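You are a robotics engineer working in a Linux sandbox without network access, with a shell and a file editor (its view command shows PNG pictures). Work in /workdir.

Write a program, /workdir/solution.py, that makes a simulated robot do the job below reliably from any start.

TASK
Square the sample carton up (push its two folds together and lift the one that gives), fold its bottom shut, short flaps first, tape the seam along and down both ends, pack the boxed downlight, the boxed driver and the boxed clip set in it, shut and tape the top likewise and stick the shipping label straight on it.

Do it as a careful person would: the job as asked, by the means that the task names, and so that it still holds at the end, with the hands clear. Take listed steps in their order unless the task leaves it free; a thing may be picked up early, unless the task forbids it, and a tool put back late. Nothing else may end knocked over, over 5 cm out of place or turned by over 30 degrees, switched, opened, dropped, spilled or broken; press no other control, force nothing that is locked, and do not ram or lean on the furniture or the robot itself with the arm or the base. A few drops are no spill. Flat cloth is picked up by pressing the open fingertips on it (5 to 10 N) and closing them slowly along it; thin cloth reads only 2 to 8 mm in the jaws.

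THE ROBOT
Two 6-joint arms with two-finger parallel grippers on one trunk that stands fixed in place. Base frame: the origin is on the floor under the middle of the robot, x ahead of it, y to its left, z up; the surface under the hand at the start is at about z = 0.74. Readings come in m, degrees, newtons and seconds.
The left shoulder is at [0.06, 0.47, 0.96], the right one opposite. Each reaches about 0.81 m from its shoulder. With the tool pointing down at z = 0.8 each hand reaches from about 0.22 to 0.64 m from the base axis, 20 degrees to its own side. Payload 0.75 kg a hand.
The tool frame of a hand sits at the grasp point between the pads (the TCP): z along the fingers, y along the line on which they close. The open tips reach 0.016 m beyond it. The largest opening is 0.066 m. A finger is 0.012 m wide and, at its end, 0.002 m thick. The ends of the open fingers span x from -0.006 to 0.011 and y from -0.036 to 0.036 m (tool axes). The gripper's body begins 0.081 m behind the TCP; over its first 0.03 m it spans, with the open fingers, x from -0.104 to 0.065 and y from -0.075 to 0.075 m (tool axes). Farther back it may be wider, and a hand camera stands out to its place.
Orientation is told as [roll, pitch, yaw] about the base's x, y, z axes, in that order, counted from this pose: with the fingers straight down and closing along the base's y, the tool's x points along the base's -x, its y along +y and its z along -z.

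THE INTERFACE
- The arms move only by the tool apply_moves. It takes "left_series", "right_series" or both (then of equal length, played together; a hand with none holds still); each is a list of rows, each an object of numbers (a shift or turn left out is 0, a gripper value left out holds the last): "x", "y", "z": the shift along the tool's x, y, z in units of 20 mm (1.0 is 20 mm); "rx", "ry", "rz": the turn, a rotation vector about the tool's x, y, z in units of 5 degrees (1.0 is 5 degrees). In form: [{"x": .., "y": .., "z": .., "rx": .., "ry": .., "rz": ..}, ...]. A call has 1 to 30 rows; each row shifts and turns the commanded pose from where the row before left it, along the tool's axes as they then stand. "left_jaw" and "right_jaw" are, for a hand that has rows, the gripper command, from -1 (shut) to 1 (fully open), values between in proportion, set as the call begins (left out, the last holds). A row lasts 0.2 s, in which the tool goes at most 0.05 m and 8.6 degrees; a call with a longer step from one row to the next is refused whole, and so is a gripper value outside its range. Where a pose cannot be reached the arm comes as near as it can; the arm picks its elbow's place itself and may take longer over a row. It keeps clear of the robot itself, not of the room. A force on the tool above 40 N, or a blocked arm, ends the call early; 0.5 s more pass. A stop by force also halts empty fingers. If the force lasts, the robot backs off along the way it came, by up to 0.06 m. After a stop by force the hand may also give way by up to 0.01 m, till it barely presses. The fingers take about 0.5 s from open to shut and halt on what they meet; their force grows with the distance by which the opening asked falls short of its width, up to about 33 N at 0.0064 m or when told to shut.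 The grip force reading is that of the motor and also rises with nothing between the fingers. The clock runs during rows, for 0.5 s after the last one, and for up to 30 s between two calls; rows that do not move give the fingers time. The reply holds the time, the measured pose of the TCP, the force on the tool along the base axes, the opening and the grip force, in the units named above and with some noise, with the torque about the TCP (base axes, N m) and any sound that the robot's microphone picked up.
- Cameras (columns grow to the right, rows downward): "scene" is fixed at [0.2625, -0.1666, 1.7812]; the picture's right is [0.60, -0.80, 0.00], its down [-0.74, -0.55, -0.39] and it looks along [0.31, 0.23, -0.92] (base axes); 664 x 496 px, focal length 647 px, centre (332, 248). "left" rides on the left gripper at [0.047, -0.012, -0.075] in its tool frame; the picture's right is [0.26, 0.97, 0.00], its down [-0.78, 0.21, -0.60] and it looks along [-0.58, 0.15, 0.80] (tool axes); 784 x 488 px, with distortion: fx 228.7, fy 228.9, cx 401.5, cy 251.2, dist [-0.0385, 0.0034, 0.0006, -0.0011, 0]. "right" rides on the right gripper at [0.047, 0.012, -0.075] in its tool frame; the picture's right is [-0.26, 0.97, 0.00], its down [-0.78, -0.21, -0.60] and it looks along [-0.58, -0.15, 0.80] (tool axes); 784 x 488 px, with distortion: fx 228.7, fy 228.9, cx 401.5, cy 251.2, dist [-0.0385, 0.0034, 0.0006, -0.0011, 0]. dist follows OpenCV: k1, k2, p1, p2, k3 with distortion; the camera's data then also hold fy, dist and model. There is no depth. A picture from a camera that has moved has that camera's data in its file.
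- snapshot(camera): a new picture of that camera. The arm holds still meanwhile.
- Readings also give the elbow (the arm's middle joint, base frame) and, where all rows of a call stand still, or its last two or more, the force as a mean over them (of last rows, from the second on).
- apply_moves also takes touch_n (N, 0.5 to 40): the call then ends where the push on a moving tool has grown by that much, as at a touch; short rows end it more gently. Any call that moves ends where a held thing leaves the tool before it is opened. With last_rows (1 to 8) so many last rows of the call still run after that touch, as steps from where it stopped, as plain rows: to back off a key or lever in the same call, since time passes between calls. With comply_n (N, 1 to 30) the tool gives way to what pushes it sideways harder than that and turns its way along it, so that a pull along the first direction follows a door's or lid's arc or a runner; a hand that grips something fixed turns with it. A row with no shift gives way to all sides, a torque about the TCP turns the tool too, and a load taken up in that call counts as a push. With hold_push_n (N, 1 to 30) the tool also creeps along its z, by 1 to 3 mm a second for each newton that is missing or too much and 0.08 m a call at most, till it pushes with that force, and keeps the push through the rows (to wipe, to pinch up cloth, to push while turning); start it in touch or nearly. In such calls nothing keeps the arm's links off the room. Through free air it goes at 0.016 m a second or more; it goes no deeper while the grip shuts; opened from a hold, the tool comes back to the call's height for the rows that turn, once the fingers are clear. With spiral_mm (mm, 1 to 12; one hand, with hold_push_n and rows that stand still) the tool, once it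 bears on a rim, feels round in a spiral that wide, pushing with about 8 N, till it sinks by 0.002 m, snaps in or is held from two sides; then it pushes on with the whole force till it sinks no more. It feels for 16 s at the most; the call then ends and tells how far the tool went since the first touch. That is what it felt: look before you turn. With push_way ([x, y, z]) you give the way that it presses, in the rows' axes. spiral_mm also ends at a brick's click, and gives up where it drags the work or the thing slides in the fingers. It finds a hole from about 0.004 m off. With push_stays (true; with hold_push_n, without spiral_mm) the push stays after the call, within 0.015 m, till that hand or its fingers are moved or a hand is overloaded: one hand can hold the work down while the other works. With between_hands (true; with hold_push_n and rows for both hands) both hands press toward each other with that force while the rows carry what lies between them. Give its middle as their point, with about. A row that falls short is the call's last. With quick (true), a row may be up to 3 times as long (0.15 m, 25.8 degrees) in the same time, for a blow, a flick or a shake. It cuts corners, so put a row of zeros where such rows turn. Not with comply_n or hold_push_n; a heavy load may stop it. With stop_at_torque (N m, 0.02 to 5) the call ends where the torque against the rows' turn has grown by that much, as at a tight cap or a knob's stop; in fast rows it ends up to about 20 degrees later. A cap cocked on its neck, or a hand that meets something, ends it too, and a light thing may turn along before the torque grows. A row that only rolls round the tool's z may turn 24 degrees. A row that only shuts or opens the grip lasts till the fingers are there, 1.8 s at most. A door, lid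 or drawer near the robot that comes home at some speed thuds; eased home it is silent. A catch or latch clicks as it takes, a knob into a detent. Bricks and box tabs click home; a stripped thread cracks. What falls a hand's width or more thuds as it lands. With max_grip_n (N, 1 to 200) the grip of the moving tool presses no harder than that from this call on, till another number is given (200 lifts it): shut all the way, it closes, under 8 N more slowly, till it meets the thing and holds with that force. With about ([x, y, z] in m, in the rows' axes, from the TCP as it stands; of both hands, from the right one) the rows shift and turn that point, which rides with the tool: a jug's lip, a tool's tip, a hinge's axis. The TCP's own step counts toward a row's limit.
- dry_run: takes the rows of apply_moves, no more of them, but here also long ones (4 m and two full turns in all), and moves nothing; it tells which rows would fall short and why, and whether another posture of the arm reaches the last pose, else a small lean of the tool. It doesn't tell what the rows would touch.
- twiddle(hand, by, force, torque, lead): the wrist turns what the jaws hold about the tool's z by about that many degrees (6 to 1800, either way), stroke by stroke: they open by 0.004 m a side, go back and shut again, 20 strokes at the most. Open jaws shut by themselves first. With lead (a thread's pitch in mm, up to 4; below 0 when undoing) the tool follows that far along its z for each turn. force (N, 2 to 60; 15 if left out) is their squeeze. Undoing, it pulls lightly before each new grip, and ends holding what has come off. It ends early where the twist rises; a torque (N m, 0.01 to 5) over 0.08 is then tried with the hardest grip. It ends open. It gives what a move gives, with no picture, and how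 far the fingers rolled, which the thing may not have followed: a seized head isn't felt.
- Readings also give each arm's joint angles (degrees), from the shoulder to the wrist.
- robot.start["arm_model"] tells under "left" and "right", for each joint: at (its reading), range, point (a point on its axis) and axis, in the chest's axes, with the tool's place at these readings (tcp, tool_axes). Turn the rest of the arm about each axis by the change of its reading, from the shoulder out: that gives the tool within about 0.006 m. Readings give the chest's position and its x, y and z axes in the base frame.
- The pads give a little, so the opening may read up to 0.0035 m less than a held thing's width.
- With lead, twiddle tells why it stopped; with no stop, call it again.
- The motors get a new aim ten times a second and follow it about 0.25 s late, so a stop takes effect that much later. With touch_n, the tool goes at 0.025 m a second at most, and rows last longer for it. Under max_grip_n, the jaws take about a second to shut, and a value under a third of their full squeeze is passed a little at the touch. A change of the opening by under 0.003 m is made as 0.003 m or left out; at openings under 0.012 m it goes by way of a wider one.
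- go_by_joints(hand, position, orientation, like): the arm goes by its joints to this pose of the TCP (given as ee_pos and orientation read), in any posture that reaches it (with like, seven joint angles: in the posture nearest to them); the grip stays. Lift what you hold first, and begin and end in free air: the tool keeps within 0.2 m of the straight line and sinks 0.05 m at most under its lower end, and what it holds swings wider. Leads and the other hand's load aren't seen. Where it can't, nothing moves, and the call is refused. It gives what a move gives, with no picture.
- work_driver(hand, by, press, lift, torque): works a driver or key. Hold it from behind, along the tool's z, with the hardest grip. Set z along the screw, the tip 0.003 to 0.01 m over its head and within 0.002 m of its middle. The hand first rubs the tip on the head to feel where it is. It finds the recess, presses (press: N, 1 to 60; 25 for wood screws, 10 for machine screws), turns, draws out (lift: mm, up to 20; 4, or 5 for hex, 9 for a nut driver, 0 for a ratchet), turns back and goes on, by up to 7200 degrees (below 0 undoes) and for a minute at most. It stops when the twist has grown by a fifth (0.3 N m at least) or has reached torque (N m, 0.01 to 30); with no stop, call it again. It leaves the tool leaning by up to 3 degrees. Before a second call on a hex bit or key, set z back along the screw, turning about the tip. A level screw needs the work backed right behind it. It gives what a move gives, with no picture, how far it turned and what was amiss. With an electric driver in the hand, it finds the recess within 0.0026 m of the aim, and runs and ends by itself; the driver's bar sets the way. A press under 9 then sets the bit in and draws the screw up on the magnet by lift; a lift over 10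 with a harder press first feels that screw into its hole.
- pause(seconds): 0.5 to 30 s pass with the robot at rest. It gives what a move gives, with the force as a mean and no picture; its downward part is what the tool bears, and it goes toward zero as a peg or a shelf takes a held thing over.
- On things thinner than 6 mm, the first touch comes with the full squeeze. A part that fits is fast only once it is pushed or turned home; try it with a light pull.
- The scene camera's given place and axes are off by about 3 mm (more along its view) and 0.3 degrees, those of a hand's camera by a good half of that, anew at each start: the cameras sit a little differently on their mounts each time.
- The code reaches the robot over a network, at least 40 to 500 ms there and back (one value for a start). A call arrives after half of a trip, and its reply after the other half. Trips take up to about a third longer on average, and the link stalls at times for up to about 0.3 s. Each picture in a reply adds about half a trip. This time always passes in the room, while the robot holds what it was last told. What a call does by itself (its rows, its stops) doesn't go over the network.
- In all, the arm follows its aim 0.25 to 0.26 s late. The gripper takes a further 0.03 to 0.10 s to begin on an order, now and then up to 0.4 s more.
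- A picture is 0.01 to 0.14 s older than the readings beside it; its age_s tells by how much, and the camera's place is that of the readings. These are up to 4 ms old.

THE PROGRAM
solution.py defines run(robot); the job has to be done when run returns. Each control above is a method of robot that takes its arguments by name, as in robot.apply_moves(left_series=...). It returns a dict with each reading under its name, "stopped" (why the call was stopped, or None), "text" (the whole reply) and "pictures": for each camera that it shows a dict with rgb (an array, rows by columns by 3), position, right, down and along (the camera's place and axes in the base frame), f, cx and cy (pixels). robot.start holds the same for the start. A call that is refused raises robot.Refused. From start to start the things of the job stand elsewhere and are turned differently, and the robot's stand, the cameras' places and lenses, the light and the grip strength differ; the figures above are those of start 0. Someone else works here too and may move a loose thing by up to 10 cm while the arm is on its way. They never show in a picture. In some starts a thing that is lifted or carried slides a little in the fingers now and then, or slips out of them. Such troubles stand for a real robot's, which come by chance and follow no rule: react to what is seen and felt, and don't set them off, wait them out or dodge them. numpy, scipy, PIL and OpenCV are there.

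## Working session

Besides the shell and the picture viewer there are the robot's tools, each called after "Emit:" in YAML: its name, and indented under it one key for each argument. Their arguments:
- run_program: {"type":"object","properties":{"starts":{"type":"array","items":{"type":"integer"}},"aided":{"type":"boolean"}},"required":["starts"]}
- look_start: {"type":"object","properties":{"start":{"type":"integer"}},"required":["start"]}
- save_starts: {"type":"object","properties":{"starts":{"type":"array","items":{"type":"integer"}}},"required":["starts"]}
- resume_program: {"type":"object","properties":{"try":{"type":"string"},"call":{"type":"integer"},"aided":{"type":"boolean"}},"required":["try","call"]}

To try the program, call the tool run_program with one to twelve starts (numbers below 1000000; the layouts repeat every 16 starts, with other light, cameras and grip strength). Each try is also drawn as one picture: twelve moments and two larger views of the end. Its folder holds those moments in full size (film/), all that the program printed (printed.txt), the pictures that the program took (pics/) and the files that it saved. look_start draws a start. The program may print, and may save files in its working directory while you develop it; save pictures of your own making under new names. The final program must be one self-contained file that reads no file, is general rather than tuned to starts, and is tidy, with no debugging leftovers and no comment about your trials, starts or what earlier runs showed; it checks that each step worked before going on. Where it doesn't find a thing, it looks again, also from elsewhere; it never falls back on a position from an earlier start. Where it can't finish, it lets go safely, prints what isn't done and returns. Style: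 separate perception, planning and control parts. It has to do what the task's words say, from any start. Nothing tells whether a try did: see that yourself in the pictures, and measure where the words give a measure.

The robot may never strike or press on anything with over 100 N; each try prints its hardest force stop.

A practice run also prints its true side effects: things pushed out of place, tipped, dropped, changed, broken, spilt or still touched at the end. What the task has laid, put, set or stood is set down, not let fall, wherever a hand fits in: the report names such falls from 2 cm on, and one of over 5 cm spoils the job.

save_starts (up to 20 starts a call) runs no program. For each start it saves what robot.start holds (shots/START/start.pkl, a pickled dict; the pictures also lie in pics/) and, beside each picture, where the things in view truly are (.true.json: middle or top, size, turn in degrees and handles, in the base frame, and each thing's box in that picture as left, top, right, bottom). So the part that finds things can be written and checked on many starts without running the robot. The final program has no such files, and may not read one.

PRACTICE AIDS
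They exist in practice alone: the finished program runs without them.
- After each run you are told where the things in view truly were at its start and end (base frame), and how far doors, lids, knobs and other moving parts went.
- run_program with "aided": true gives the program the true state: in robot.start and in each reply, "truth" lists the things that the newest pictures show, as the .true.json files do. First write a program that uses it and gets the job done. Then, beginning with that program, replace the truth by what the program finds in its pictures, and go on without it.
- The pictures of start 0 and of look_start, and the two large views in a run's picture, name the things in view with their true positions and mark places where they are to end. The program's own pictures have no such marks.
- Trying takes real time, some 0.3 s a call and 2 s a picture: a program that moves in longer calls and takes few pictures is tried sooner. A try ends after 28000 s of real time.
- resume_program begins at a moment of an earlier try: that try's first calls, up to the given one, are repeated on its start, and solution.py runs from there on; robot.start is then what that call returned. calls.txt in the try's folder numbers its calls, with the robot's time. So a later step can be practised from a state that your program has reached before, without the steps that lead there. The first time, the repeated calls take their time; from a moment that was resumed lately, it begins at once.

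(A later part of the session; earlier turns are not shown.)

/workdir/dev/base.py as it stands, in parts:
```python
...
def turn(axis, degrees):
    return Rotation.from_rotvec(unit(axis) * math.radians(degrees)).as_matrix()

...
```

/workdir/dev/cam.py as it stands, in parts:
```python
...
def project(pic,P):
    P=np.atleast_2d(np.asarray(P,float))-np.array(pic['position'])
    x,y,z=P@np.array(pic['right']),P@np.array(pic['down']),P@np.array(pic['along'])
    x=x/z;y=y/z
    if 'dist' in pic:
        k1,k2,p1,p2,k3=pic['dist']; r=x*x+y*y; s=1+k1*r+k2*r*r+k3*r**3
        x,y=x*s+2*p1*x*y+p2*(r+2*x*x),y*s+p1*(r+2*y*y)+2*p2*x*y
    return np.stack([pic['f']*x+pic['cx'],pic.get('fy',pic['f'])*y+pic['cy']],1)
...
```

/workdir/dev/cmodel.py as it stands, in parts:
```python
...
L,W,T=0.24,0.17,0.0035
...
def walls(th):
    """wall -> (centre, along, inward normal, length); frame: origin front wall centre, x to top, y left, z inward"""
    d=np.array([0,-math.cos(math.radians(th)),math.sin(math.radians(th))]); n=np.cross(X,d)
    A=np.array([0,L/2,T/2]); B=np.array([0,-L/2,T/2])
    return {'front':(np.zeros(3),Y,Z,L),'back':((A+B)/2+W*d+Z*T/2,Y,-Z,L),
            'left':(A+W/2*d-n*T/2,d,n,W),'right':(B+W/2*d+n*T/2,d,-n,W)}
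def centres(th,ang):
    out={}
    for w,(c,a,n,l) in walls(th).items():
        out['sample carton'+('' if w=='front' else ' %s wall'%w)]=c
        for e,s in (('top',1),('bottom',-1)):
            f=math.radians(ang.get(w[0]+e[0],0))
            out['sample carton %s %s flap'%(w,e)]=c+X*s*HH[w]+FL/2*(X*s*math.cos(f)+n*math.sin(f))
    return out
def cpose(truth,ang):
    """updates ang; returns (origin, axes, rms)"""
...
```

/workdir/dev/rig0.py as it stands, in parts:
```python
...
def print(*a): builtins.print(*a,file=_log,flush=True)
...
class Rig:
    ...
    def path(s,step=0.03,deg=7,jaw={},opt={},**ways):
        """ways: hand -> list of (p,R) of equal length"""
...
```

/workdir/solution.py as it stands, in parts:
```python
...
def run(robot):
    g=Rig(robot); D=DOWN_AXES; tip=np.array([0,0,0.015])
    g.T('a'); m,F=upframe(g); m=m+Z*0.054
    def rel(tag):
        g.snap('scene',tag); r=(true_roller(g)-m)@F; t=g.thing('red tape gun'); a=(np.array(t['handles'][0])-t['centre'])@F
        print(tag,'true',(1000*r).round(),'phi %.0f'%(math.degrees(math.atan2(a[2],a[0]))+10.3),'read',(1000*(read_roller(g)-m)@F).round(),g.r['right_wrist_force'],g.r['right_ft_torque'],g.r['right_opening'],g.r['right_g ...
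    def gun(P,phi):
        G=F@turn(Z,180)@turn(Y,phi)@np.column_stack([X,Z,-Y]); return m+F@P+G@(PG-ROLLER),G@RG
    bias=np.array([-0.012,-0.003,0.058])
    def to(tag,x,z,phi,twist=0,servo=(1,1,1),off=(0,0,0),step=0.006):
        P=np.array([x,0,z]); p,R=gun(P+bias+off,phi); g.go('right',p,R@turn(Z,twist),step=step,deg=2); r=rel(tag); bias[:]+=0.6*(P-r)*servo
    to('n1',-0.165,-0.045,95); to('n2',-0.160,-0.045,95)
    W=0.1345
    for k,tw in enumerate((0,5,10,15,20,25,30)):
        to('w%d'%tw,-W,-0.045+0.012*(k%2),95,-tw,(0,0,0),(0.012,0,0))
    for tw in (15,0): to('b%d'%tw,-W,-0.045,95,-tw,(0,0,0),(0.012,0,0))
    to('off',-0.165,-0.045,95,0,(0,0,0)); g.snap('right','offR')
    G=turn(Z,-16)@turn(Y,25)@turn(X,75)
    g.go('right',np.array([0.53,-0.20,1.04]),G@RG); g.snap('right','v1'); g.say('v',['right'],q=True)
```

```bash
cd /workdir; for f in 048 052; do echo "=== $f"; cat dev/exp/$f.py; done; cat dev/kin.py dev/cam.py dev/out.sh dev/mont.py
```

```text
=== 048
import sys; sys.path.insert(0,'/workdir/dev')
from rig0 import *
ROLLER=np.array([0.1425,-0.0515,0]); NOSE=np.array([0.147,-0.058,-0.029])
@safe
def run(robot):
    g=Rig(robot); D=DOWN_AXES; tip=np.array([0,0,0.015])
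    g.T('a'); m,F=upframe(g)
    c=np.array([0.428,-0.428,0.769]); G0=turn(Z,-16)
    Rg=D@turn(Z,180); pg=np.array([-0.050,-0.017,-0.008])
    def rel(tag):
        g.T(tag); t=g.thing('red tape gun'); p,R=g.pose('right'); G=R@Rg.T
        print('    centre off',((np.array(t['centre'])-(p-G@pg))@G*1000).round(),'handle off',((np.array(t['handles'][0])-(p+G@(np.array([-0.094,-0.017,0])-pg)))@G*1000).round(),t.get('yaw'),t.get('tilt'),'roller',(1000*(p+G@(ROLLER-pg)-m)@F).round(),g.r['right_wrist_force'],g.r['right_ft_torque'],[x for x in g.truth if 'tape' in x['name'] and 'gun' not in x['name']])
    g.joints('right',c+G0@pg+Z*0.13,G0@turn(X,14)@Rg,like=[7,0,130,-165,-45,15]); g.grip('right',1,1)
    g.go('right',c+G0@pg,G0@turn(X,7)@Rg,step=0.015)
    g.grip('right',-1,5)
    n=c+G0@NOSE
    def up(s):
        G=turn(Z,-20*s)@G0@turn(Y,35*s)@turn(X,7+58*s); return n+G@(pg-NOSE)+Z*0.008*min(1,s*4),G@Rg
    g.path(deg=5,right=[up(s) for s in np.linspace(0.1,1,10)]); rel('rolled')
    def gun(x,z,phi,y=0):
        G=F@turn(Z,180)@turn(Y,phi)@np.column_stack([X,Z,-Y]); return m+F@[x,y,0.054+z]+G@(pg-ROLLER),G@Rg
    g.path(right=[(g.cmd['right'][0]+np.array([-0.02,0.04,0.05]),None),gun(-0.22,-0.04,105),gun(-0.16,-0.045,105)]); rel('near'); g.mark('gun ready')
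    for x in (-0.142,-0.136,-0.130,-0.124): g.go('right',*gun(x,-0.045,105),step=0.004); rel('x%d'%(-x*1000))
    for z in (-0.025,-0.005): g.go('right',*gun(-0.126,z,105),step=0.004); rel('z%d'%(-z*1000))
    g.path(step=0.004,right=[gun(-0.122,0.006,100),gun(-0.112,0.008,95)]); rel('edge')
    g.path(step=0.006,right=[gun(-0.06,0.008,90)]); rel('top'); g.mark('top')
=== 052
import sys; sys.path.insert(0,'/workdir/dev')
from rig0 import *
@safe
def run(robot):
    g=Rig(robot); D=DOWN_AXES; tip=np.array([0,0,0.015])
    g.T('a'); m,F=upframe(g); m=m+Z*0.054
    def rel(tag):
        g.snap('scene',tag); r=(true_roller(g)-m)@F
        print(tag,'true',(1000*r).round(),'read',(1000*(read_roller(g)-m)@F).round(),'bias',(bias*1000).round(),g.r['right_wrist_force'],g.r['right_ft_torque'],g.r['right_opening'],'mid',(1000*g.mid()).round(),g.ang['fb'],g.ang['bb']); return r
    def gun(P,phi):
        G=F@turn(Z,180)@turn(Y,phi)@np.column_stack([X,Z,-Y]); return m+F@P+G@(PG-ROLLER),G@RG
    bias=np.array([0,0,0.05])
    def to(tag,x,z,phi,servo=(1,1,1),off=(0,0,0),step=0.006):
        P=np.array([x,0,z]); g.go('right',*gun(P+bias+off,phi),step=step); r=rel(tag); bias[:]+=0.7*(P-r)*servo
    to('n1',-0.165,-0.05,100); to('n2',-0.160,-0.05,100)
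    W=0.1345
    to('w0',-W,-0.05,100,(0,1,1),(0.015,0,0)); to('w1',-W,-0.03,100,(0,1,1),(0.015,0,0)); to('w2',-W,-0.01,98,(0,1,1),(0.015,0,0))
    to('w3',-W,0.010,95,(0,1,0),(0.015,0,0))
    to('t0',-0.10,0.010,90,(0,1,0),(0.005,0,-0.015)); to('t1',-0.06,0.010,85,(1,1,0),(0,0,-0.03)); to('t2',-0.03,0.010,80,(1,1,0),(0,0,-0.03))
    g.go('left',g.cmd['left'][0]+Z*0.04); R=lean(80,40,0)
    g.path(jaw={'left':-1},left=[(m+F@[0.03,-0.068,0.04]-R@tip,R),(m+F@[0.0,-0.068,0.01]-R@tip,R)]); g.go('left',m+F@[0.0,-0.068,-0.003]-R@tip,step=0.004); rel('side'); g.mem['bias']=bias.copy(); g.mark('side')
    to('t3',0.02,0.010,75,(1,1,0),(0,0,-0.03)); to('t4',0.07,0.010,68,(1,1,0),(0,0,-0.03)); to('t5',0.11,0.010,62,(1,1,0),(0,0,-0.025))
    to('e0',W+0.003,0.0,58,(0,1,0),(0,0,-0.015)); to('e1',W,-0.02,55,(0,1,1),(-0.012,0,-0.015)); to('e2',W,-0.035,52,(0,1,1),(-0.015,0,-0.015)); to('e3',W,-0.055,50,(0,1,1),(-0.015,0,-0.015))
    to('o1',W+0.03,-0.05,50,(0,0,0)); to('o2',W+0.03,0.08,60,(0,0,0)); to('o3',-0.20,0.08,85,(0,0,0),step=0.03)
    g.go('left',g.cmd['left'][0]+Z*0.06); g.go('left',np.array([0.22,0.18,1.0]),tool_axes([0.45,-0.6,-0.6],x=-Z)); g.snap('left','far'); g.snap('scene','end'); g.mark('taped')
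from base import *
def dense(poses,step=0.02,deg=5):
    out=[poses[0]]
    for (p,R),(p2,R2) in zip(poses,poses[1:]):
        w=Rotation.from_matrix(R2@R.T).as_rotvec(); k=max(1,math.ceil(np.linalg.norm(p2-p)/step),math.ceil(np.degrees(np.linalg.norm(w))/deg))
        out+=[(p+(p2-p)*j/k,Rotation.from_rotvec(w*j/k).as_matrix()@R) for j in range(1,k+1)]
    return out
def trace(h,poses,q):
    qs=[]
    for p,R in dense(poses):
        s=ik(h,p,R)
        if not s: return None
        q2=min(s,key=lambda v:np.abs(wrap(v-q)).sum()); q=q+wrap(q2-q) if qs else q2; qs.append(q)
    return np.array(qs)
def summary(h,poses,q):
    qs=trace(h,poses,np.array(q,float))
    if qs is None: return 'OUT OF REACH'
    return 'margin %.0f sing %.0f jump %.0f lo %s hi %s'%(min(margin(q) for q in qs),np.abs(qs[:,4]).min(),np.abs(np.diff(qs,axis=0)).max(),qs.min(0).round().astype(int),qs.max(0).round().astype(int))
import numpy as np, cv2
def project(pic,P):
    P=np.atleast_2d(np.asarray(P,float))-np.array(pic['position'])
    x,y,z=P@np.array(pic['right']),P@np.array(pic['down']),P@np.array(pic['along'])
    x=x/z;y=y/z
    if 'dist' in pic:
        k1,k2,p1,p2,k3=pic['dist']; r=x*x+y*y; s=1+k1*r+k2*r*r+k3*r**3
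        x,y=x*s+2*p1*x*y+p2*(r+2*x*x),y*s+p1*(r+2*y*y)+2*p2*x*y
    return np.stack([pic['f']*x+pic['cx'],pic.get('fy',pic['f'])*y+pic['cy']],1)
def rays(pic,uv):
    uv=np.atleast_2d(np.asarray(uv,float))
    K=np.array([[pic['f'],0,pic['cx']],[0,pic.get('fy',pic['f']),pic['cy']],[0,0,1]])
    n=cv2.undistortPointsIter(uv.reshape(-1,1,2),K,np.array(pic.get('dist',[0]*5),float),None,None,(cv2.TERM_CRITERIA_COUNT,20,0)).reshape(-1,2) if hasattr(cv2,'undistortPointsIter') else cv2.undistortPoints(uv.reshape(-1,1,2),K,np.array(pic.get('dist',[0]*5),float)).reshape(-1,2)
    return n[:,:1]*np.array(pic['right'])+n[:,1:]*np.array(pic['down'])+np.array(pic['along'])
def on_plane(pic,uv,z):
    d=rays(pic,uv); c=np.array(pic['position']); return c+d*((z-c[2])/d[:,2:])
def ortho(pic,origin,ex,ey,xr,yr,res=0.001):
    xs=np.arange(xr[0],xr[1],res); ys=np.arange(yr[1],yr[0],-res); gx,gy=np.meshgrid(xs,ys)
    uv=project(pic,np.array(origin)+gx.reshape(-1,1)*ex+gy.reshape(-1,1)*ey).astype('float32').reshape(*gx.shape,2)
    return cv2.remap(np.asarray(pic['rgb']),uv[...,0],uv[...,1],cv2.INTER_CUBIC)
def grid(im,xr,yr,res,step=0.02):
    im=np.ascontiguousarray(im)
    for x in np.arange(np.ceil(xr[0]/step)*step,xr[1],step):
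        u=int(round((x-xr[0])/res)); im[::3,min(u,im.shape[1]-1)]=(0,255,255); cv2.putText(im,'%d'%round(x*1000),(u+1,10),0,0.35,(255,0,0))
    for y in np.arange(np.ceil(yr[0]/step)*step,yr[1],step):
        v=int(round((yr[1]-y)/res)); im[min(v,im.shape[0]-1),::3]=(0,255,255); cv2.putText(im,'%d'%round(y*1000),(1,v-1),0,0.35,(255,0,0))
    return im
#!/bin/bash
d=$(ls -d /workdir/runs/${1:-}* | tail -1); echo $d
python3 - $d ${2:-170} <<'P'
import sys,re
d=sys.argv[1]; calls=[l.split() for l in open(d+'/calls.txt')]
for l in open(d+'/log.txt'):
    l=l.rstrip().replace('np.float64','')
    if l.startswith('MARK'):
        t=l.split()[-1]; l+=' call '+','.join(c[0] for c in calls if c[1]==t and c[3]=='apply_moves')
    l=re.sub(r'\[ +','[',re.sub(r' +',' ',l)); print(l[:int(sys.argv[2])])
P
import sys,glob,os
from PIL import Image,ImageDraw
# usage: mont.py run cols scale [crop=x0,y0,x1,y1] names...
run=sorted(glob.glob('/workdir/runs/%s*'%('' if sys.argv[1]=='last' else sys.argv[1])))[-1]
cols=int(sys.argv[2]); sc=float(sys.argv[3]); crop=None; ims=[]
for a in sys.argv[4:]:
    if a.startswith('crop='): crop=None if a=='crop=' else tuple(map(int,a[5:].split(','))); continue
    for f in sorted(glob.glob(f'{run}/{a}.png'),key=os.path.getmtime):
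        if f.endswith('film.png') and a!='film': continue
        im=Image.open(f).convert('RGB')
        if crop: im=im.crop(crop)
        im=im.resize((int(im.width*sc),int(im.height*sc)),Image.BICUBIC); ImageDraw.Draw(im).text((3,3),os.path.basename(f)[:-4],fill=(255,255,0)); ims.append(im)
w=max(i.width for i in ims); h=max(i.height for i in ims)
o=Image.new('RGB',(w*min(cols,len(ims)),h*((len(ims)+cols-1)//cols)))
for i,im in enumerate(ims): o.paste(im,((i%cols)*w,(i//cols)*h))
o.save('/workdir/pics/m.png'); print(run,o.size)
```

```bash
cd /workdir; sed -i 's/,95,-tw,/,95,tw,/g' solution.py; grep -n "tw" solution.py
```

```text
13:    def to(tag,x,z,phi,twist=0,servo=(1,1,1),off=(0,0,0),step=0.006):
14:        P=np.array([x,0,z]); p,R=gun(P+bias+off,phi); g.go('right',p,R@turn(Z,twist),step=step,deg=2); r=rel(tag); bias[:]+=0.6*(P-r)*servo
17:    for k,tw in enumerate((0,5,10,15,20,25,30)):
18:        to('w%d'%tw,-W,-0.045+0.012*(k%2),95,tw,(0,0,0),(0.012,0,0))
19:    for tw in (15,0): to('b%d'%tw,-W,-0.045,95,tw,(0,0,0),(0.012,0,0))
```

Emit:
resume_program:
  try: "048_start11"
  call: 130
  aided: true

```text
start 11: the program ran to its end; ended at 316 s after 28 calls; force stops 0; side effects: order back bottom is still touched; order front bottom is still touched; order gun is still touched; picture: runs/053_start11/film.png
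truly, at the start (base frame, m): sample carton middle [0.378, 0.009, 0.742], turned -102.0 degrees; boxed downlight middle [0.495, 0.324, 0.761], turned -60.0 degrees; sample carton inside top [0.334, 0.018, 0.828], turned -102.0 degrees; boxed driver middle [0.305, 0.422, 0.756], turned 6.0 degrees; boxed clip set middle [0.321, 0.292, 0.755], turned -37.0 degrees; shipping label middle [0.66, -0.255, 0.815], turned -91.0 degrees; sample carton back wall middle [0.343, -0.158, 0.752], turned to 178.0 degrees (shut 90.0, open 0.0); sample carton back bottom flap middle [0.251, -0.138, 0.752], turned to 0.0 degrees (shut 90.0, open 0.0); sample carton left wall middle [0.385, 0.043, 0.749], turned to 2.0 degrees (shut 90.0, open 0.0); sample carton back top flap middle [0.434, -0.177, 0.752], turned to 0.0 degrees (shut 90.0, open 0.0); sample carton front bottom flap middle [0.286, 0.028, 0.742], turned to 0.0 degrees (shut 90.0, open 0.0); sample carton left bottom flap middle [0.297, 0.062, 0.749], turned to 0.0 degrees (shut 90.0, open 0.0); sample carton front top flap middle [0.469, -0.011, 0.742], turned to 0.0 degrees (shut 90.0, open 0.0); sample carton left top flap middle [0.473, 0.024, 0.749], turned to 0.0 degrees (shut 90.0, open 0.0); leaflet middle [0.727, 0.136, 0.873], turned -86.0 degrees; red tape gun middle [0.428, -0.428, 0.769], turned -16.0 degrees
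truly, at the end (base frame, m): sample carton middle [0.362, -0.101, 0.876], turned -21.0 degrees; boxed downlight middle [0.495, 0.324, 0.761], turned -60.0 degrees; sample carton inside top [0.393, -0.02, 0.921], turned -21.0 degrees; boxed driver middle [0.305, 0.422, 0.756], turned 6.0 degrees; boxed clip set middle [0.321, 0.292, 0.755], turned -37.0 degrees; shipping label middle [0.66, -0.255, 0.815], turned -91.0 degrees; sample carton left bottom flap middle [0.317, 0.011, 0.919], turned to 95.6 degrees (shut 90.0, open 0.0); sample carton back bottom flap middle [0.402, 0.023, 0.927], turned to 90.4 degrees (shut 90.0, open 0.0); sample carton front bottom flap middle [0.378, -0.061, 0.929], turned to 87.2 degrees (shut 90.0, open 0.0); sample carton left wall middle [0.276, 0.025, 0.876], turned to 92.1 degrees (shut 90.0, open 0.0); red tape gun middle [0.595, -0.189, 0.982], turned 10.0 degrees; sample carton back wall middle [0.418, 0.064, 0.876], turned to 87.9 degrees (shut 90.0, open 0.0); sample carton right bottom flap middle [0.463, -0.048, 0.921], turned to 92.9 degrees (shut 90.0, open 0.0); sample carton left top flap middle [0.276, 0.025, 0.786], turned to -0.0 degrees (shut 90.0, open 0.0); sample carton right wall middle [0.504, -0.062, 0.876], turned to 92.1 degrees (shut 90.0, open 0.0); sample carton back top flap middle [0.418, 0.065, 0.783], turned to -2.1 degrees (shut 90.0, open 0.0)
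truly, parts that move: sample carton back wall turns from 90 (shut) to 0 (open) degrees: 178 at the start, 87.9 to 178 on the way, 87.9 at the end; sample carton back bottom flap turns from 90 (shut) to 0 (open) degrees: 0 at the start, 0 to 90.4 on the way, 90.4 at the end; sample carton left wall turns from 90 (shut) to 0 (open) degrees: 2 at the start, 2 to 92.1 on the way, 92.1 at the end; sample carton back top flap turns from 90 (shut) to 0 (open) degrees: 0 at the start, -2.1 to 0 on the way, -2.1 at the end; sample carton front bottom flap turns from 90 (shut) to 0 (open) degrees: 0 at the start, 0 to 87.3 on the way, 87.2 at the end; sample carton left bottom flap turns from 90 (shut) to 0 (open) degrees: 0 at the start, 0 to 95.6 on the way, 95.6 at the end; sample carton front top flap turns from 90 (shut) to 0 (open) degrees: 0 at the start, 0 to 0 on the way, 0 at the end; sample carton left top flap turns from 90 (shut) to 0 (open) degrees: 0 at the start, 0 to 0 on the way, -0 at the end
```

```bash
cd /workdir; dev/out.sh 053 220; python3 dev/mont.py last 3 1.6 crop=230,110,560,380 w0 w15 w30 b0 off
```

```text
/workdir/runs/053_start11
 T a bb=90 bt=-2 fb=87 ft=3 lb=96 rb=93 th=92 mid [391 -18 876] top [0. 0. -1.] len [-0.94 0.35 -0. ] e0.4
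n1 true [-163. 5. -53.] phi 97 read [-174. 5. -32.] [0.5, 0.2, -7.0] [0.09, -0.02, -0.02] 0.022 20.8 mid [391. -18. 876.]
n2 true [-161. 2. -47.] phi 96 read [-171. 3. -27.] [3.3, 0.1, -7.0] [0.12, 0.04, 0.01] 0.0218 21.0 mid [391. -18. 876.]
w0 true [-134. -1. -39.] phi 95 read [-144. 3. -19.] [10.7, 3.1, -4.0] [-0.06, -0.24, 0.07] 0.0218 21.3 mid [391. -18. 876.]
w5 true [-136. -3. -37.] phi 94 read [-129. 5. -8.] [3.4, -0.6, -8.6] [-0.17, -0.6, 0.05] 0.0227 20.8 mid [391. -18. 876.]
HEARD rip 299.0
w10 true [-136. -8. -34.] phi 94 read [-118. 1. -1.] [7.0, 1.0, -3.9] [-0.26, -0.64, -0.07] 0.0236 21.1 mid [391. -18. 876.]
w15 true [-135. -7. -35.] phi 95 read [-102. 4. 8.] [2.6, -1.5, -7.3] [-0.21, -0.75, -0.01] 0.0254 21.2 mid [391. -18. 876.]
w20 true [-134. -9. -35.] phi 96 read [-95. 2. 15.] [8.9, 2.0, -3.8] [-0.41, -0.92, -0.09] 0.0263 20.7 mid [391. -18. 876.]
w25 true [-132. -8. -36.] phi 96 read [-81. 3. 26.] [6.5, -1.4, -7.8] [-0.25, -1.09, 0.18] 0.0286 20.7 mid [391. -18. 876.]
w30 true [-132. -8. -31.] phi 98 read [-80. 4. 34.] [10.0, -0.3, -3.6] [-0.69, -1.41, 0.07] 0.0293 20.6 mid [390. -19. 876.]
b15 true [-134. -19. -40.] phi 93 read [-94. -1. 11.] [4.1, 0.7, -4.3] [0.03, -0.13, 0.01] 0.0263 21.1 mid [390. -19. 876.]
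b0 true [-135. -22. -44.] phi 92 read [-136. 0. -10.] [1.4, 0.3, -3.9] [-0.01, 0.07, -0.11] 0.0221 21.0 mid [390. -19. 876.]
off true [-163. -26. -40.] phi 94 read [-172. -2. -5.] [-9.0, -3.0, -5.5] [0.06, 0.04, 0.02] 0.0218 21.3 mid [390. -19. 876.]
HEARD snap 315.6
v t=315.6 r p=[532 -198 1011] err=[2 2 -29] rot=[-1 4 0] F=[7.3, 0.9, -6.2] op=0.0221 q=[10 26 92 -95 -66 6] [('heard', 'snap')]
/workdir/runs/053_start11 (1584, 864)
```

View /workdir/pics/m.png

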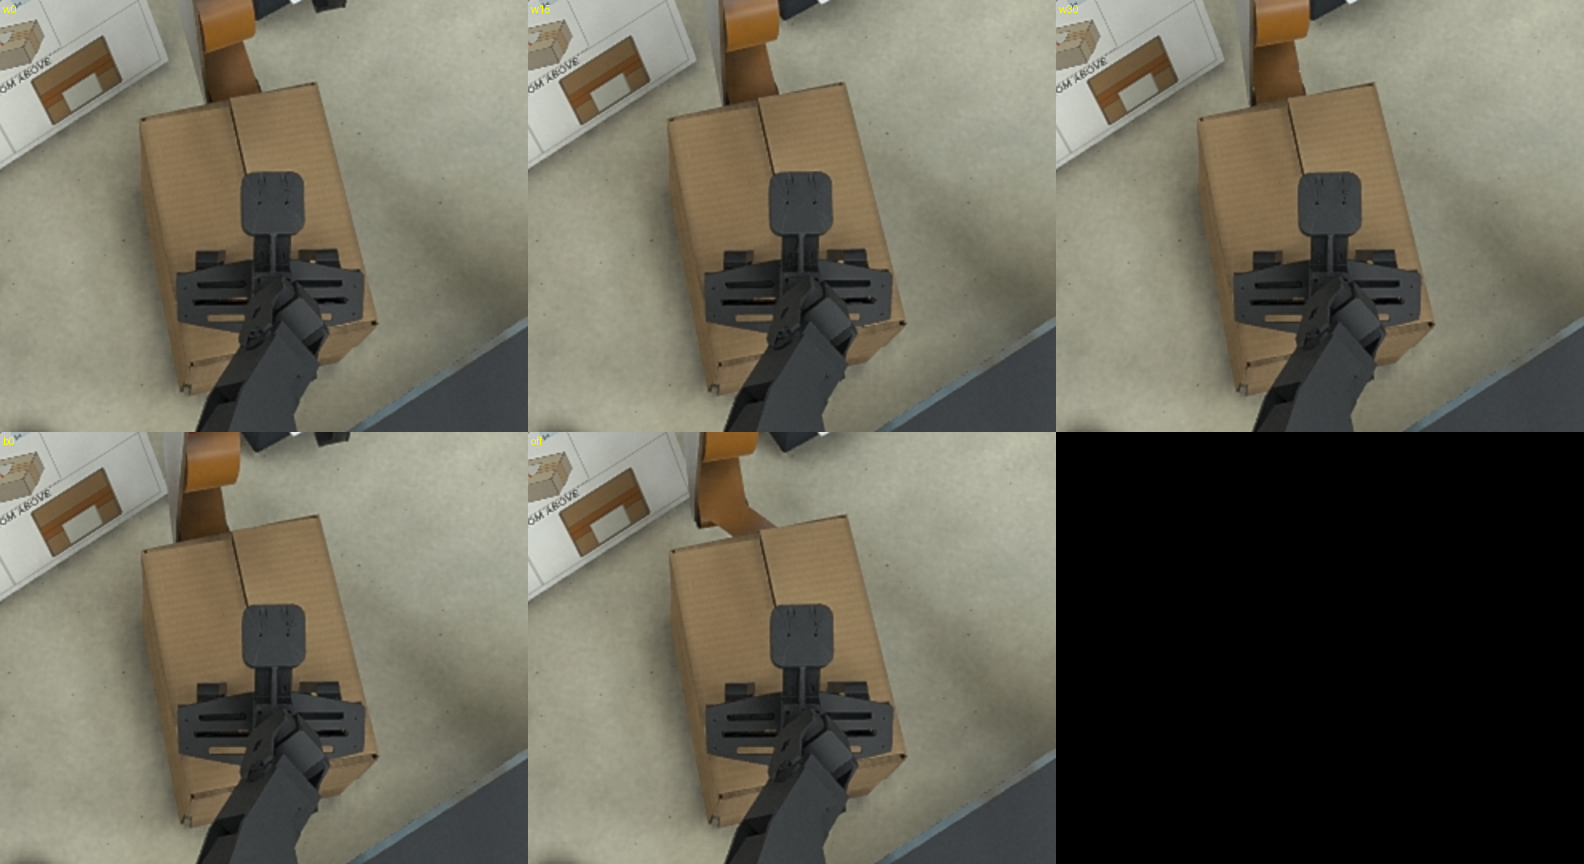

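```bash
cd /workdir
python3 - <<'E'
import json,pickle
d=json.load(open('shots/11/pics/000_right.true.json'))
print(d.keys())
for t in d['things'][:30]: print(t)
s=pickle.load(open('shots/11/start.pkl','rb'))
print(s.keys()); print({k:v for k,v in s['pictures']['right'].items() if k!='rgb'})
print(s['arm_model'])
E
```

```text
dict_keys(['time_s', 'things'])
{'name': 'sample carton', 'centre': [0.378, 0.009, 0.742], 'size': [0.24, 0.101, 0.004], 'yaw': -102.0, 'tilt': 0, 'foot_top_z': [0.74, 0.743]}
{'name': 'boxed downlight', 'centre': [0.495, 0.324, 0.761], 'size': [0.165, 0.055, 0.042], 'yaw': -60.0, 'tilt': 0, 'foot_top_z': [0.74, 0.782], 'box': [626, 120, 797, 207]}
{'name': 'sample carton inside', 'top': [0.334, 0.018, 0.828], 'size': [0.228, 0.158], 'yaw': -102.0}
{'name': 'boxed driver', 'centre': [0.305, 0.422, 0.756], 'size': [0.12, 0.046, 0.032], 'yaw': 6.0, 'tilt': 0, 'foot_top_z': [0.74, 0.772]}
{'name': 'boxed clip set', 'centre': [0.321, 0.292, 0.755], 'size': [0.075, 0.05, 0.03], 'yaw': -37.0, 'tilt': 0, 'foot_top_z': [0.74, 0.77], 'box': [679, -5, 806, 89]}
{'name': 'shipping label', 'centre': [0.66, -0.255, 0.815], 'size': [0.076, 0.114, 0.0], 'yaw': -91.0, 'tilt': 0, 'foot_top_z': [0.814, 0.816], 'box': [320, 318, 377, 355]}
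{'name': 'sample carton back wall', 'centre': [0.343, -0.158, 0.752], 'moves': 'turns', 'axis': [-0.98, 0.21, 0.0], 'pivot': [0.318, -0.275, 0.75], 'now': 178.0, 'shut_open': [90.0, 0.0], 'box': [232, 97, 441, 189]}
{'name': 'sample carton back bottom flap', 'centre': [0.251, -0.138, 0.752], 'handles': [[0.209, -0.169, 0.752]], 'moves': 'turns', 'axis': [-0.21, -0.98, 0.0], 'pivot': [0.293, -0.147, 0.752], 'now': 0.0, 'shut_open': [90.0, 0.0], 'box': [196, -7, 444, 107]}
{'name': 'sample carton left wall', 'centre': [0.385, 0.043, 0.749], 'moves': 'turns', 'axis': [-0.98, 0.21, 0.0], 'pivot': [0.367, -0.04, 0.75], 'now': 2.0, 'shut_open': [90.0, 0.0], 'box': [434, 98, 583, 183]}
{'name': 'sample carton back top flap', 'centre': [0.434, -0.177, 0.752], 'handles': [[0.468, -0.184, 0.752]], 'moves': 'turns', 'axis': [0.21, 0.98, 0.0], 'pivot': [0.392, -0.168, 0.752], 'now': 0.0, 'shut_open': [90.0, 0.0], 'box': [267, 184, 432, 238]}
{'name': 'sample carton front bottom flap', 'centre': [0.286, 0.028, 0.742], 'handles': [[0.26, 0.073, 0.742]], 'moves': 'turns', 'axis': [0.21, 0.98, 0.0], 'pivot': [0.328, 0.019, 0.742], 'now': 0.0, 'shut_open': [90.0, 0.0], 'box': [436, -9, 618, 103]}
{'name': 'sample carton left bottom flap', 'centre': [0.297, 0.062, 0.749], 'handles': [[0.257, 0.042, 0.75]], 'moves': 'turns', 'axis': [-0.21, -0.98, 0.03], 'pivot': [0.339, 0.053, 0.749], 'now': 0.0, 'shut_open': [90.0, 0.0], 'box': [440, -4, 619, 108]}
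{'name': 'sample carton front top flap', 'centre': [0.469, -0.011, 0.742], 'handles': [[0.503, -0.018, 0.742]], 'moves': 'turns', 'axis': [-0.21, -0.98, 0.0], 'pivot': [0.427, -0.002, 0.742], 'now': 0.0, 'shut_open': [90.0, 0.0], 'box': [429, 181, 437, 233]}
{'name': 'sample carton left top flap', 'centre': [0.473, 0.024, 0.749], 'handles': [[0.507, 0.017, 0.749]], 'moves': 'turns', 'axis': [0.21, 0.98, -0.03], 'pivot': [0.431, 0.033, 0.749], 'now': 0.0, 'shut_open': [90.0, 0.0], 'box': [432, 178, 552, 234]}
{'name': 'leaflet', 'centre': [0.727, 0.136, 0.873], 'size': [0.42, 0.193, 0.265], 'yaw': -86.0, 'tilt': 0, 'foot_top_z': [0.74, 1.005], 'box': [434, 274, 682, 479]}
{'name': 'red tape gun', 'centre': [0.428, -0.428, 0.769], 'size': [0.307, 0.125, 0.058], 'yaw': -16.0, 'tilt': 0, 'foot_top_z': [0.74, 0.798], 'handles': [[0.334, -0.419, 0.769]], 'box': [121, 141, 260, 291]}
dict_keys(['stopped', 'text', 'time_s', 'left_ee_pos', 'left_orientation', 'left_wrist_force', 'left_ft_torque', 'left_opening', 'left_grip_force', 'left_joint angles', 'left_elbow', 'right_ee_pos', 'right_orientation', 'right_wrist_force', 'right_ft_torque', 'right_opening', 'right_grip_force', 'right_joint angles', 'right_elbow', 'chest position', 'chest axes', 'pictures', 'arm_model'])
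{'position': array([ 0.2951, -0.0698,  1.0681]), 'right': array([ 0.2511,  0.9677, -0.0203]), 'down': array([ 0.7849, -0.1913,  0.5894]), 'along': array([ 0.5666, -0.164 , -0.8076]), 'f': 228.7, 'cx': 401.5, 'cy': 251.2, 'fy': 228.9, 'dist': array([-0.0385,  0.0034,  0.0006, -0.0011,  0.    ]), 'model': 'radial', 'age_s': 0.11}
{'left': {'at': [39.93, 5.36, 0.0, 92.32, -0.01, 83.56, 39.69], 'range': [[-175.0, 175.0], [-104.0, 70.0], [0.0, 0.0], [2.0, 178.0], [-175.0, 175.0], [-105.0, 126.0], [-175.0, 175.0]], 'point': [[0.06, 0.47, -0.048], [0.06, 0.47, 0.0], [0.06, 0.47, 0.0], [0.1269, 0.414, 0.2931], [0.2789, 0.2867, 0.2664], [0.3549, 0.2231, 0.253], [0.3532, 0.2246, 0.1483]], 'axis': [[0.0, 0.0, -1.0], [0.6419, 0.7668, 0.0], [0.0, 0.0, 0.0], [0.6419, 0.7668, 0.0], [-0.7599, 0.6361, 0.1337], [0.6419, 0.7668, 0.0001], [0.0166, -0.014, 0.9998]], 'slides': [False, False, False, False, False, False, False], 'tcp': [0.3517, 0.2259, 0.0533], 'tool_axes': [[-0.9999, 0.0033, 0.0158], [0.0035, 0.9999, 0.014], [-0.0158, 0.014, -0.9998]]}, 'right': {'at': [53.82, 25.33, 0.0, 67.36, 0.1, 88.67, 53.49], 'range': [[-175.0, 175.0], [-104.0, 70.0], [0.0, 0.0], [2.0, 178.0], [-175.0, 175.0], [-105.0, 126.0], [-175.0, 175.0]], 'point': [[0.06, -0.47, -0.0481], [0.06, -0.47, 0.0], [0.06, -0.47, 0.0], [0.1675, -0.3229, 0.2457], [0.2855, -0.1617, 0.2363], [0.3444, -0.081, 0.2316], [0.3428, -0.0829, 0.1269]], 'axis': [[0.0, 0.0, 1.0], [-0.8072, 0.5903, 0.0], [0.0, 0.0, 0.0], [-0.8072, 0.5903, 0.0], [0.5896, 0.8063, -0.047], [-0.8072, 0.5903, 0.0017], [-0.0154, -0.0181, -0.9997]], 'slides': [False, False, False, False, False, False, False], 'tcp': [0.3414, -0.0847, 0.0319], 'tool_axes': [[-0.9999, -0.0049, 0.0147], [-0.0051, 0.9998, -0.018], [-0.0146, -0.0181, -0.9997]]}}
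```

```bash
cd /workdir; cat > dev/boxpnp.py <<'E'
import sys; sys.path.insert(0,'/workdir/dev')
from base import *
from cam import project
import cmodel
from scipy.optimize import least_squares
import itertools
S=np.array(list(itertools.product((-.5,.5),repeat=3)))
def corners(truth):
    out={}
    for t in truth:
        if t['name'].startswith('boxed') or t['name']=='shipping label':
            out[t['name']]=np.array(t['centre'])+(S*t['size'])@turn(Z,t['yaw']).T
    ang={}; cp=cmodel.cpose(truth,ang)
    if cp and max([abs(v) for k,v in ang.items() if k!='th']+[0])<1:
        o,R,_=cp; C=cmodel.centres(ang['th'],ang)
        for w,(c,a,n,l) in cmodel.walls(ang['th']).items():
            A=np.column_stack([X,a,n])
            for e in ('top','bottom'):
                nm='sample carton %s %s flap'%(w,e)
                out[nm]=o+(C[nm]+(S*[0.085,l-0.003,0.0035])@A.T)@R.T
    return out
def moved(pic,x):
    R=Rotation.from_rotvec(np.radians(x[3:6])).as_matrix(); q=dict(pic)
    q['position']=np.array(pic['position'])+x[:3]/1000
    for k in ('right','down','along'): q[k]=R@pic[k]
    return q
def fit(pic,truth,allt=None):
    C=corners(allt or truth); B={t['name']:np.array(t['box'],float) for t in truth if 'box' in t and t['name'] in C}
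    def ok(n):
        d=C[n]-pic['position']; return (d@pic['along']/np.linalg.norm(d,axis=1)).min()>0.42
    B={n:b for n,b in B.items() if ok(n) and 'front' not in n}
    if len(B)<3: return None
    def res(x):
        q=moved(pic,x); r=[]
        for n,b in B.items():
            uv=project(q,C[n]); r+=list(np.r_[uv.min(0),uv.max(0)]-b)
        return np.array(r)
    s=least_squares(res,np.zeros(6),loss='soft_l1',f_scale=0.7)
    return s.x,np.median(np.abs(s.fun)),len(B),np.sqrt(np.diag(np.linalg.inv(s.jac.T@s.jac)))*0.6,s.fun
if __name__=='__main__':
    import pickle,json
    np.set_printoptions(suppress=True,linewidth=200,precision=1)
    for k in range(16):
        s=pickle.load(open(f'/workdir/shots/{k}/start.pkl','rb'))
        for h in ('left','right','scene'):
            tr=json.load(open(f'/workdir/shots/{k}/pics/000_{h}.true.json'))['things']
            f=fit(s['pictures'][h],tr)
            if f:
                x=f[0]
                if h!='scene':
                    d=np.array(s[h+'_ee_pos'])-s['pictures'][h]['position']; e=x[:3]+1000*np.cross(np.radians(x[3:]),d)
                else: e=''
                print(k,h[0],x,'tcp',e,'%.2f'%f[1],f[2],f[3][[0,3]])
E
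python3 dev/boxpnp.py
```

```text
0 l [-4.8 -0.7 -1.8  1.1 -1.6 -0.8] tcp [-2.5  0.1 -0.3] 0.72 7 [2.8 0.2]
0 r [-6.9 -0.6 -0.6  1.5 -1.1  1. ] tcp [-5.3  2.3 -0.2] 1.10 8 [1.7 0.2]
0 s [-0.9  0.8  4.6 -0.1  0.  -0. ] tcp  0.47 8 [8.2 0.3]
1 l [19.3 10.6  4.3  2.  -0.3 -2.5] tcp [20.3 11.2  5. ] 1.52 6 [6.7 0.2]
1 r [-2.7 -0.4 -0.6 -0.1  1.4 -0.3] tcp [-4.6 -0.7 -1.7] 0.51 8 [1.8 0.2]
1 s [ 2.6  4.4 -3.1 -0.1  0.4 -0.2] tcp  0.54 9 [3.  0.2]
2 l [ 15.8 -92.7  25.4  13.4   3.5   4. ] tcp [ 10.3 -71.8  25.6] 11.37 4 [3.8 1. ]
2 r [-17.7   5.   -5.9   1.7  -2.7  -2.6] tcp [-14.8   5.1  -4.2] 0.73 7 [3.6 0.2]
2 s [19.7 16.3 15.4 -0.7  0.7 -0.5] tcp  0.39 8 [13.5  0.5]
3 l [-4.4  5.5 -7.3  1.4 -2.  -2.2] tcp [-1.2  5.6 -5.4] 0.65 6 [2.8 0.2]
3 r [-13.3  -0.3  -1.5   2.7  -1.    3.6] tcp [-11.3   6.2  -1.3] 1.36 7 [3.1 0.2]
3 s [ 0.6 -0.6  8.4  0.3 -0.2 -0.1] tcp  0.63 8 [12.9  0.4]
4 l [ -8.7 -19.9  -2.9  -0.4  -2.9   2. ] tcp [ -5.3 -18.9  -0.7] 0.81 7 [3.1 0.3]
4 r [-8.7 -4.8  5.4  3.8  2.4 -1.3] tcp [-12.2  -0.7   2.5] 0.77 7 [2.4 0.2]
4 s [ 0.2  9.7  0.4 -0.3 -0.  -0.1] tcp  0.47 8 [13.2  0.7]
5 l [-35.7 -93.6  50.1  14.6  -2.4   5. ] tcp [-33.6 -70.3  55.2] 2.64 4 [13.7  1.1]
5 r [-9.8  4.9 -3.8 -1.1 -2.7 -0.8] tcp [-6.3  2.9 -1.4] 1.43 6 [2.8 0.1]
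5 s [12.4  9.5 15.7 -0.3  0.7 -0.1] tcp  0.27 8 [6.4 0.4]
6 l [-1.   8.6 -2.2 -0.9  1.5  3.8] tcp [-3.9 10.5 -3.6] 1.12 6 [3.2 0.2]
6 r [ 2.5 -1.4 -3.1  0.2  0.  -0.2] tcp [ 2.4 -1.4 -3.1] 0.79 6 [2.2 0.2]
6 s [ 9.9 -1.4 -0.9  0.1  0.6  0.4] tcp  0.44 8 [11.8  0.5]
7 l [-5.3  5.5 -4.7  0.2 -1.2 -0.5] tcp [-3.6  5.4 -3.7] 1.02 6 [3.7 0.2]
7 r [ 1.9 -9.2 -0.4 -0.1  0.1  2.1] tcp [ 2.2 -7.6 -0.5] 0.67 8 [2.5 0.2]
7 s [-1.1  1.7  0.5 -0.1 -0.1 -0. ] tcp  0.52 8 [7.4 0.4]
8 l [-0.2  6.3  4.8 -2.1  1.  -0.1] tcp [-1.5  3.5  3.5] 1.42 5 [3.  0.2]
8 r [ -0.7 -12.7   0.9   0.4  -0.3   3.4] tcp [ 0.5 -9.5  1. ] 1.69 5 [2.5 0.3]
8 s [ 7.8 16.2 10.5 -0.6  0.3 -0.3] tcp  0.42 8 [14.8  0.4]
9 l [ 0.4  0.3  2.  -1.6  2.   2. ] tcp [-2.8 -0.2  0. ] 0.54 4 [3.7 0.2]
9 r [-14.2   4.3  -4.6  -0.1  -4.6  -0.3] tcp [-8.1  3.9 -0.8] 1.10 7 [2.8 0.3]
9 s [ 7.4  5.4  5.5 -0.   0.4  0.2] tcp  0.37 8 [8.7 0.4]
10 l [-12.8  10.9   3.1  -4.6   0.3  -1.1] tcp [-12.9   4.    1.8] 1.16 6 [4.5 0.2]
10 r [ 1.   7.  -4.3 -1.8 -1.6  2.3] tcp [ 3.6  6.5 -2.7] 0.76 6 [2.2 0.2]
10 s [ 4.4  0.7  7.2 -0.1  0.6 -0. ] tcp  0.39 8 [3.4 0.2]
11 l [ 2.9  0.9 -2.9 -0.5 -0.5  4.3] tcp [ 2.5  3.8 -2.6] 0.54 5 [3.  0.3]
11 r [-6.6  1.1 -7.6  0.9 -2.   1.1] tcp [-3.6  3.3 -6.1] 0.65 6 [1.3 0.1]
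11 s [20.   4.9 -0.2 -0.2  1.2 -0.2] tcp  0.50 8 [9.8 0.5]
12 l [-5.6  3.1  0.9 -3.   1.9  2.9] tcp [-8.8  1.4 -1.4] 1.35 7 [2.8 0.2]
12 r [-3.2  1.4 -7.9 -2.5 -3.9  6.8] tcp [ 3.4  3.6 -4.3] 0.82 7 [1.9 0.2]
12 s [10.6  5.1 10.1 -0.1  0.4  0.1] tcp  0.45 8 [11.4  0.4]
13 l [-4.4 -2.4  3.  -1.8  1.   3.7] tcp [-6.6 -1.8  1.8] 0.48 6 [2.2 0.2]
13 r [-1.8 12.4 -3.6 -3.1 -1.5  3.1] tcp [ 0.9 10.8 -1.8] 0.63 5 [2.  0.4]
13 s [29.2  9.9 11.9 -0.6  1.1  0.1] tcp  0.46 8 [10.5  0.5]
14 r [-2.4  2.3  2.8  0.6  0.2 -3.6] tcp [-3.6  0.2  2.5] 0.83 7 [3.4 0.3]
14 s [13.4 20.8  6.  -0.8  0.5 -0.3] tcp  0.42 8 [17.8  0.5]
15 l [ 2.7  2.5  6.  -0.1 -0.8 -6.1] tcp [ 5.1 -2.5  6.6] 1.24 4 [7.9 0.3]
15 r [-10.3   1.9  -6.4   1.8  -2.3  -1.6] tcp [-7.6  3.  -4.9] 1.08 8 [2.5 0.2]
15 s [  4.  -11.3   3.4   0.6   0.1   0.1] tcp  0.40 8 [7.8 0.4]
```

```bash
cd /workdir; cat > /tmp/a.py <<'E'
import sys; sys.path.insert(0,'/workdir/dev')
from boxpnp import *
import pickle,json
np.set_printoptions(suppress=True,linewidth=200,precision=1)
for k in (0,3,8,11,12):
    s=pickle.load(open(f'/workdir/shots/{k}/start.pkl','rb'))
    for h in ('left','right'):
        tr=json.load(open(f'/workdir/shots/{k}/pics/000_{h}.true.json'))['things']
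        p=s['pictures'][h]; f=fit(p,tr); q=dict(p); q.pop('dist'); f2=fit(q,tr)
        print(k,h,'%.2f %.2f'%(f[1],f2[1]),f[0],f2[0])
        if k==11: print(f[4].reshape(-1,4).T)
E
python3 /tmp/a.py
```

```text
0 left 0.72 0.96 [-4.8 -0.7 -1.8  1.1 -1.6 -0.8] [-1.5 16.2 12.8 -1.1 -0.3 -1.3]
0 right 1.10 1.75 [-6.9 -0.6 -0.6  1.5 -1.1  1. ] [ -9.1 -22.    9.    4.5  -0.8   2. ]
3 left 0.65 0.55 [-4.4  5.5 -7.3  1.4 -2.  -2.2] [-8.1 16.6  3.9 -0.1 -1.6 -3.1]
3 right 1.36 1.07 [-13.3  -0.3  -1.5   2.7  -1.    3.6] [-11.1 -12.2   9.8   4.4   0.2   4.3]
8 left 1.42 3.44 [-0.2  6.3  4.8 -2.1  1.  -0.1] [-8.2 19.5 15.9 -4.   1.1 -0.6]
8 right 1.69 1.74 [ -0.7 -12.7   0.9   0.4  -0.3   3.4] [  0.8 -25.6  13.2   2.8   0.8   4.1]
11 left 0.54 0.81 [ 2.9  0.9 -2.9 -0.5 -0.5  4.3] [ 6.9  5.7  9.4 -1.3  1.1  4.2]
[[ -0.5   1.7  -0.7   3.8   0.5]
 [ -0.1  -0.1   0.5 -76.4   3.7]
 [  1.6  -0.9  -0.3  -0.2  -0.4]
 [ -0.    0.2   0.1  -2.9  38. ]]
11 right 0.65 1.02 [-6.6  1.1 -7.6  0.9 -2.   1.1] [-7.4 -6.3  5.2  2.2 -1.2  1.8]
[[-1.9  1.4 -0.3 -1.3  0.3  0. ]
 [ 2.   0.2 -0.3 -0.6  1.9 -0.4]
 [ 0.5  1.9 -0.2  1.4 -4.2  0.2]
 [28.2 -0.4 -0.2  0.8 -6.4 -0.7]]
12 left 1.35 1.38 [-5.6  3.1  0.9 -3.   1.9  2.9] [-3.5 18.1 12.7 -4.7  3.   2. ]
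12 right 0.82 0.57 [-3.2  1.4 -7.9 -2.5 -3.9  6.8] [-3.8 -4.   4.3 -1.6 -3.1  7.2]
```

```bash
cd /workdir; python3 - <<'E'
import cv2
print(cv2.__version__,[n for n in ('SIFT_create','ORB_create','AKAZE_create','createLineSegmentDetector','findTransformECC','DISOpticalFlow_create') if hasattr(cv2,n)])
from PIL import Image
ims=[Image.open(f'shots/{k}/pics/000_right.png') for k in (0,3,7,12)]
o=Image.new('RGB',(1568,976))
for i,im in enumerate(ims): o.paste(im,((i%2)*784,(i//2)*488))
o.save('pics/m.png')
E
```

```text
4.12.0 ['SIFT_create', 'ORB_create', 'AKAZE_create', 'createLineSegmentDetector', 'findTransformECC', 'DISOpticalFlow_create']
```

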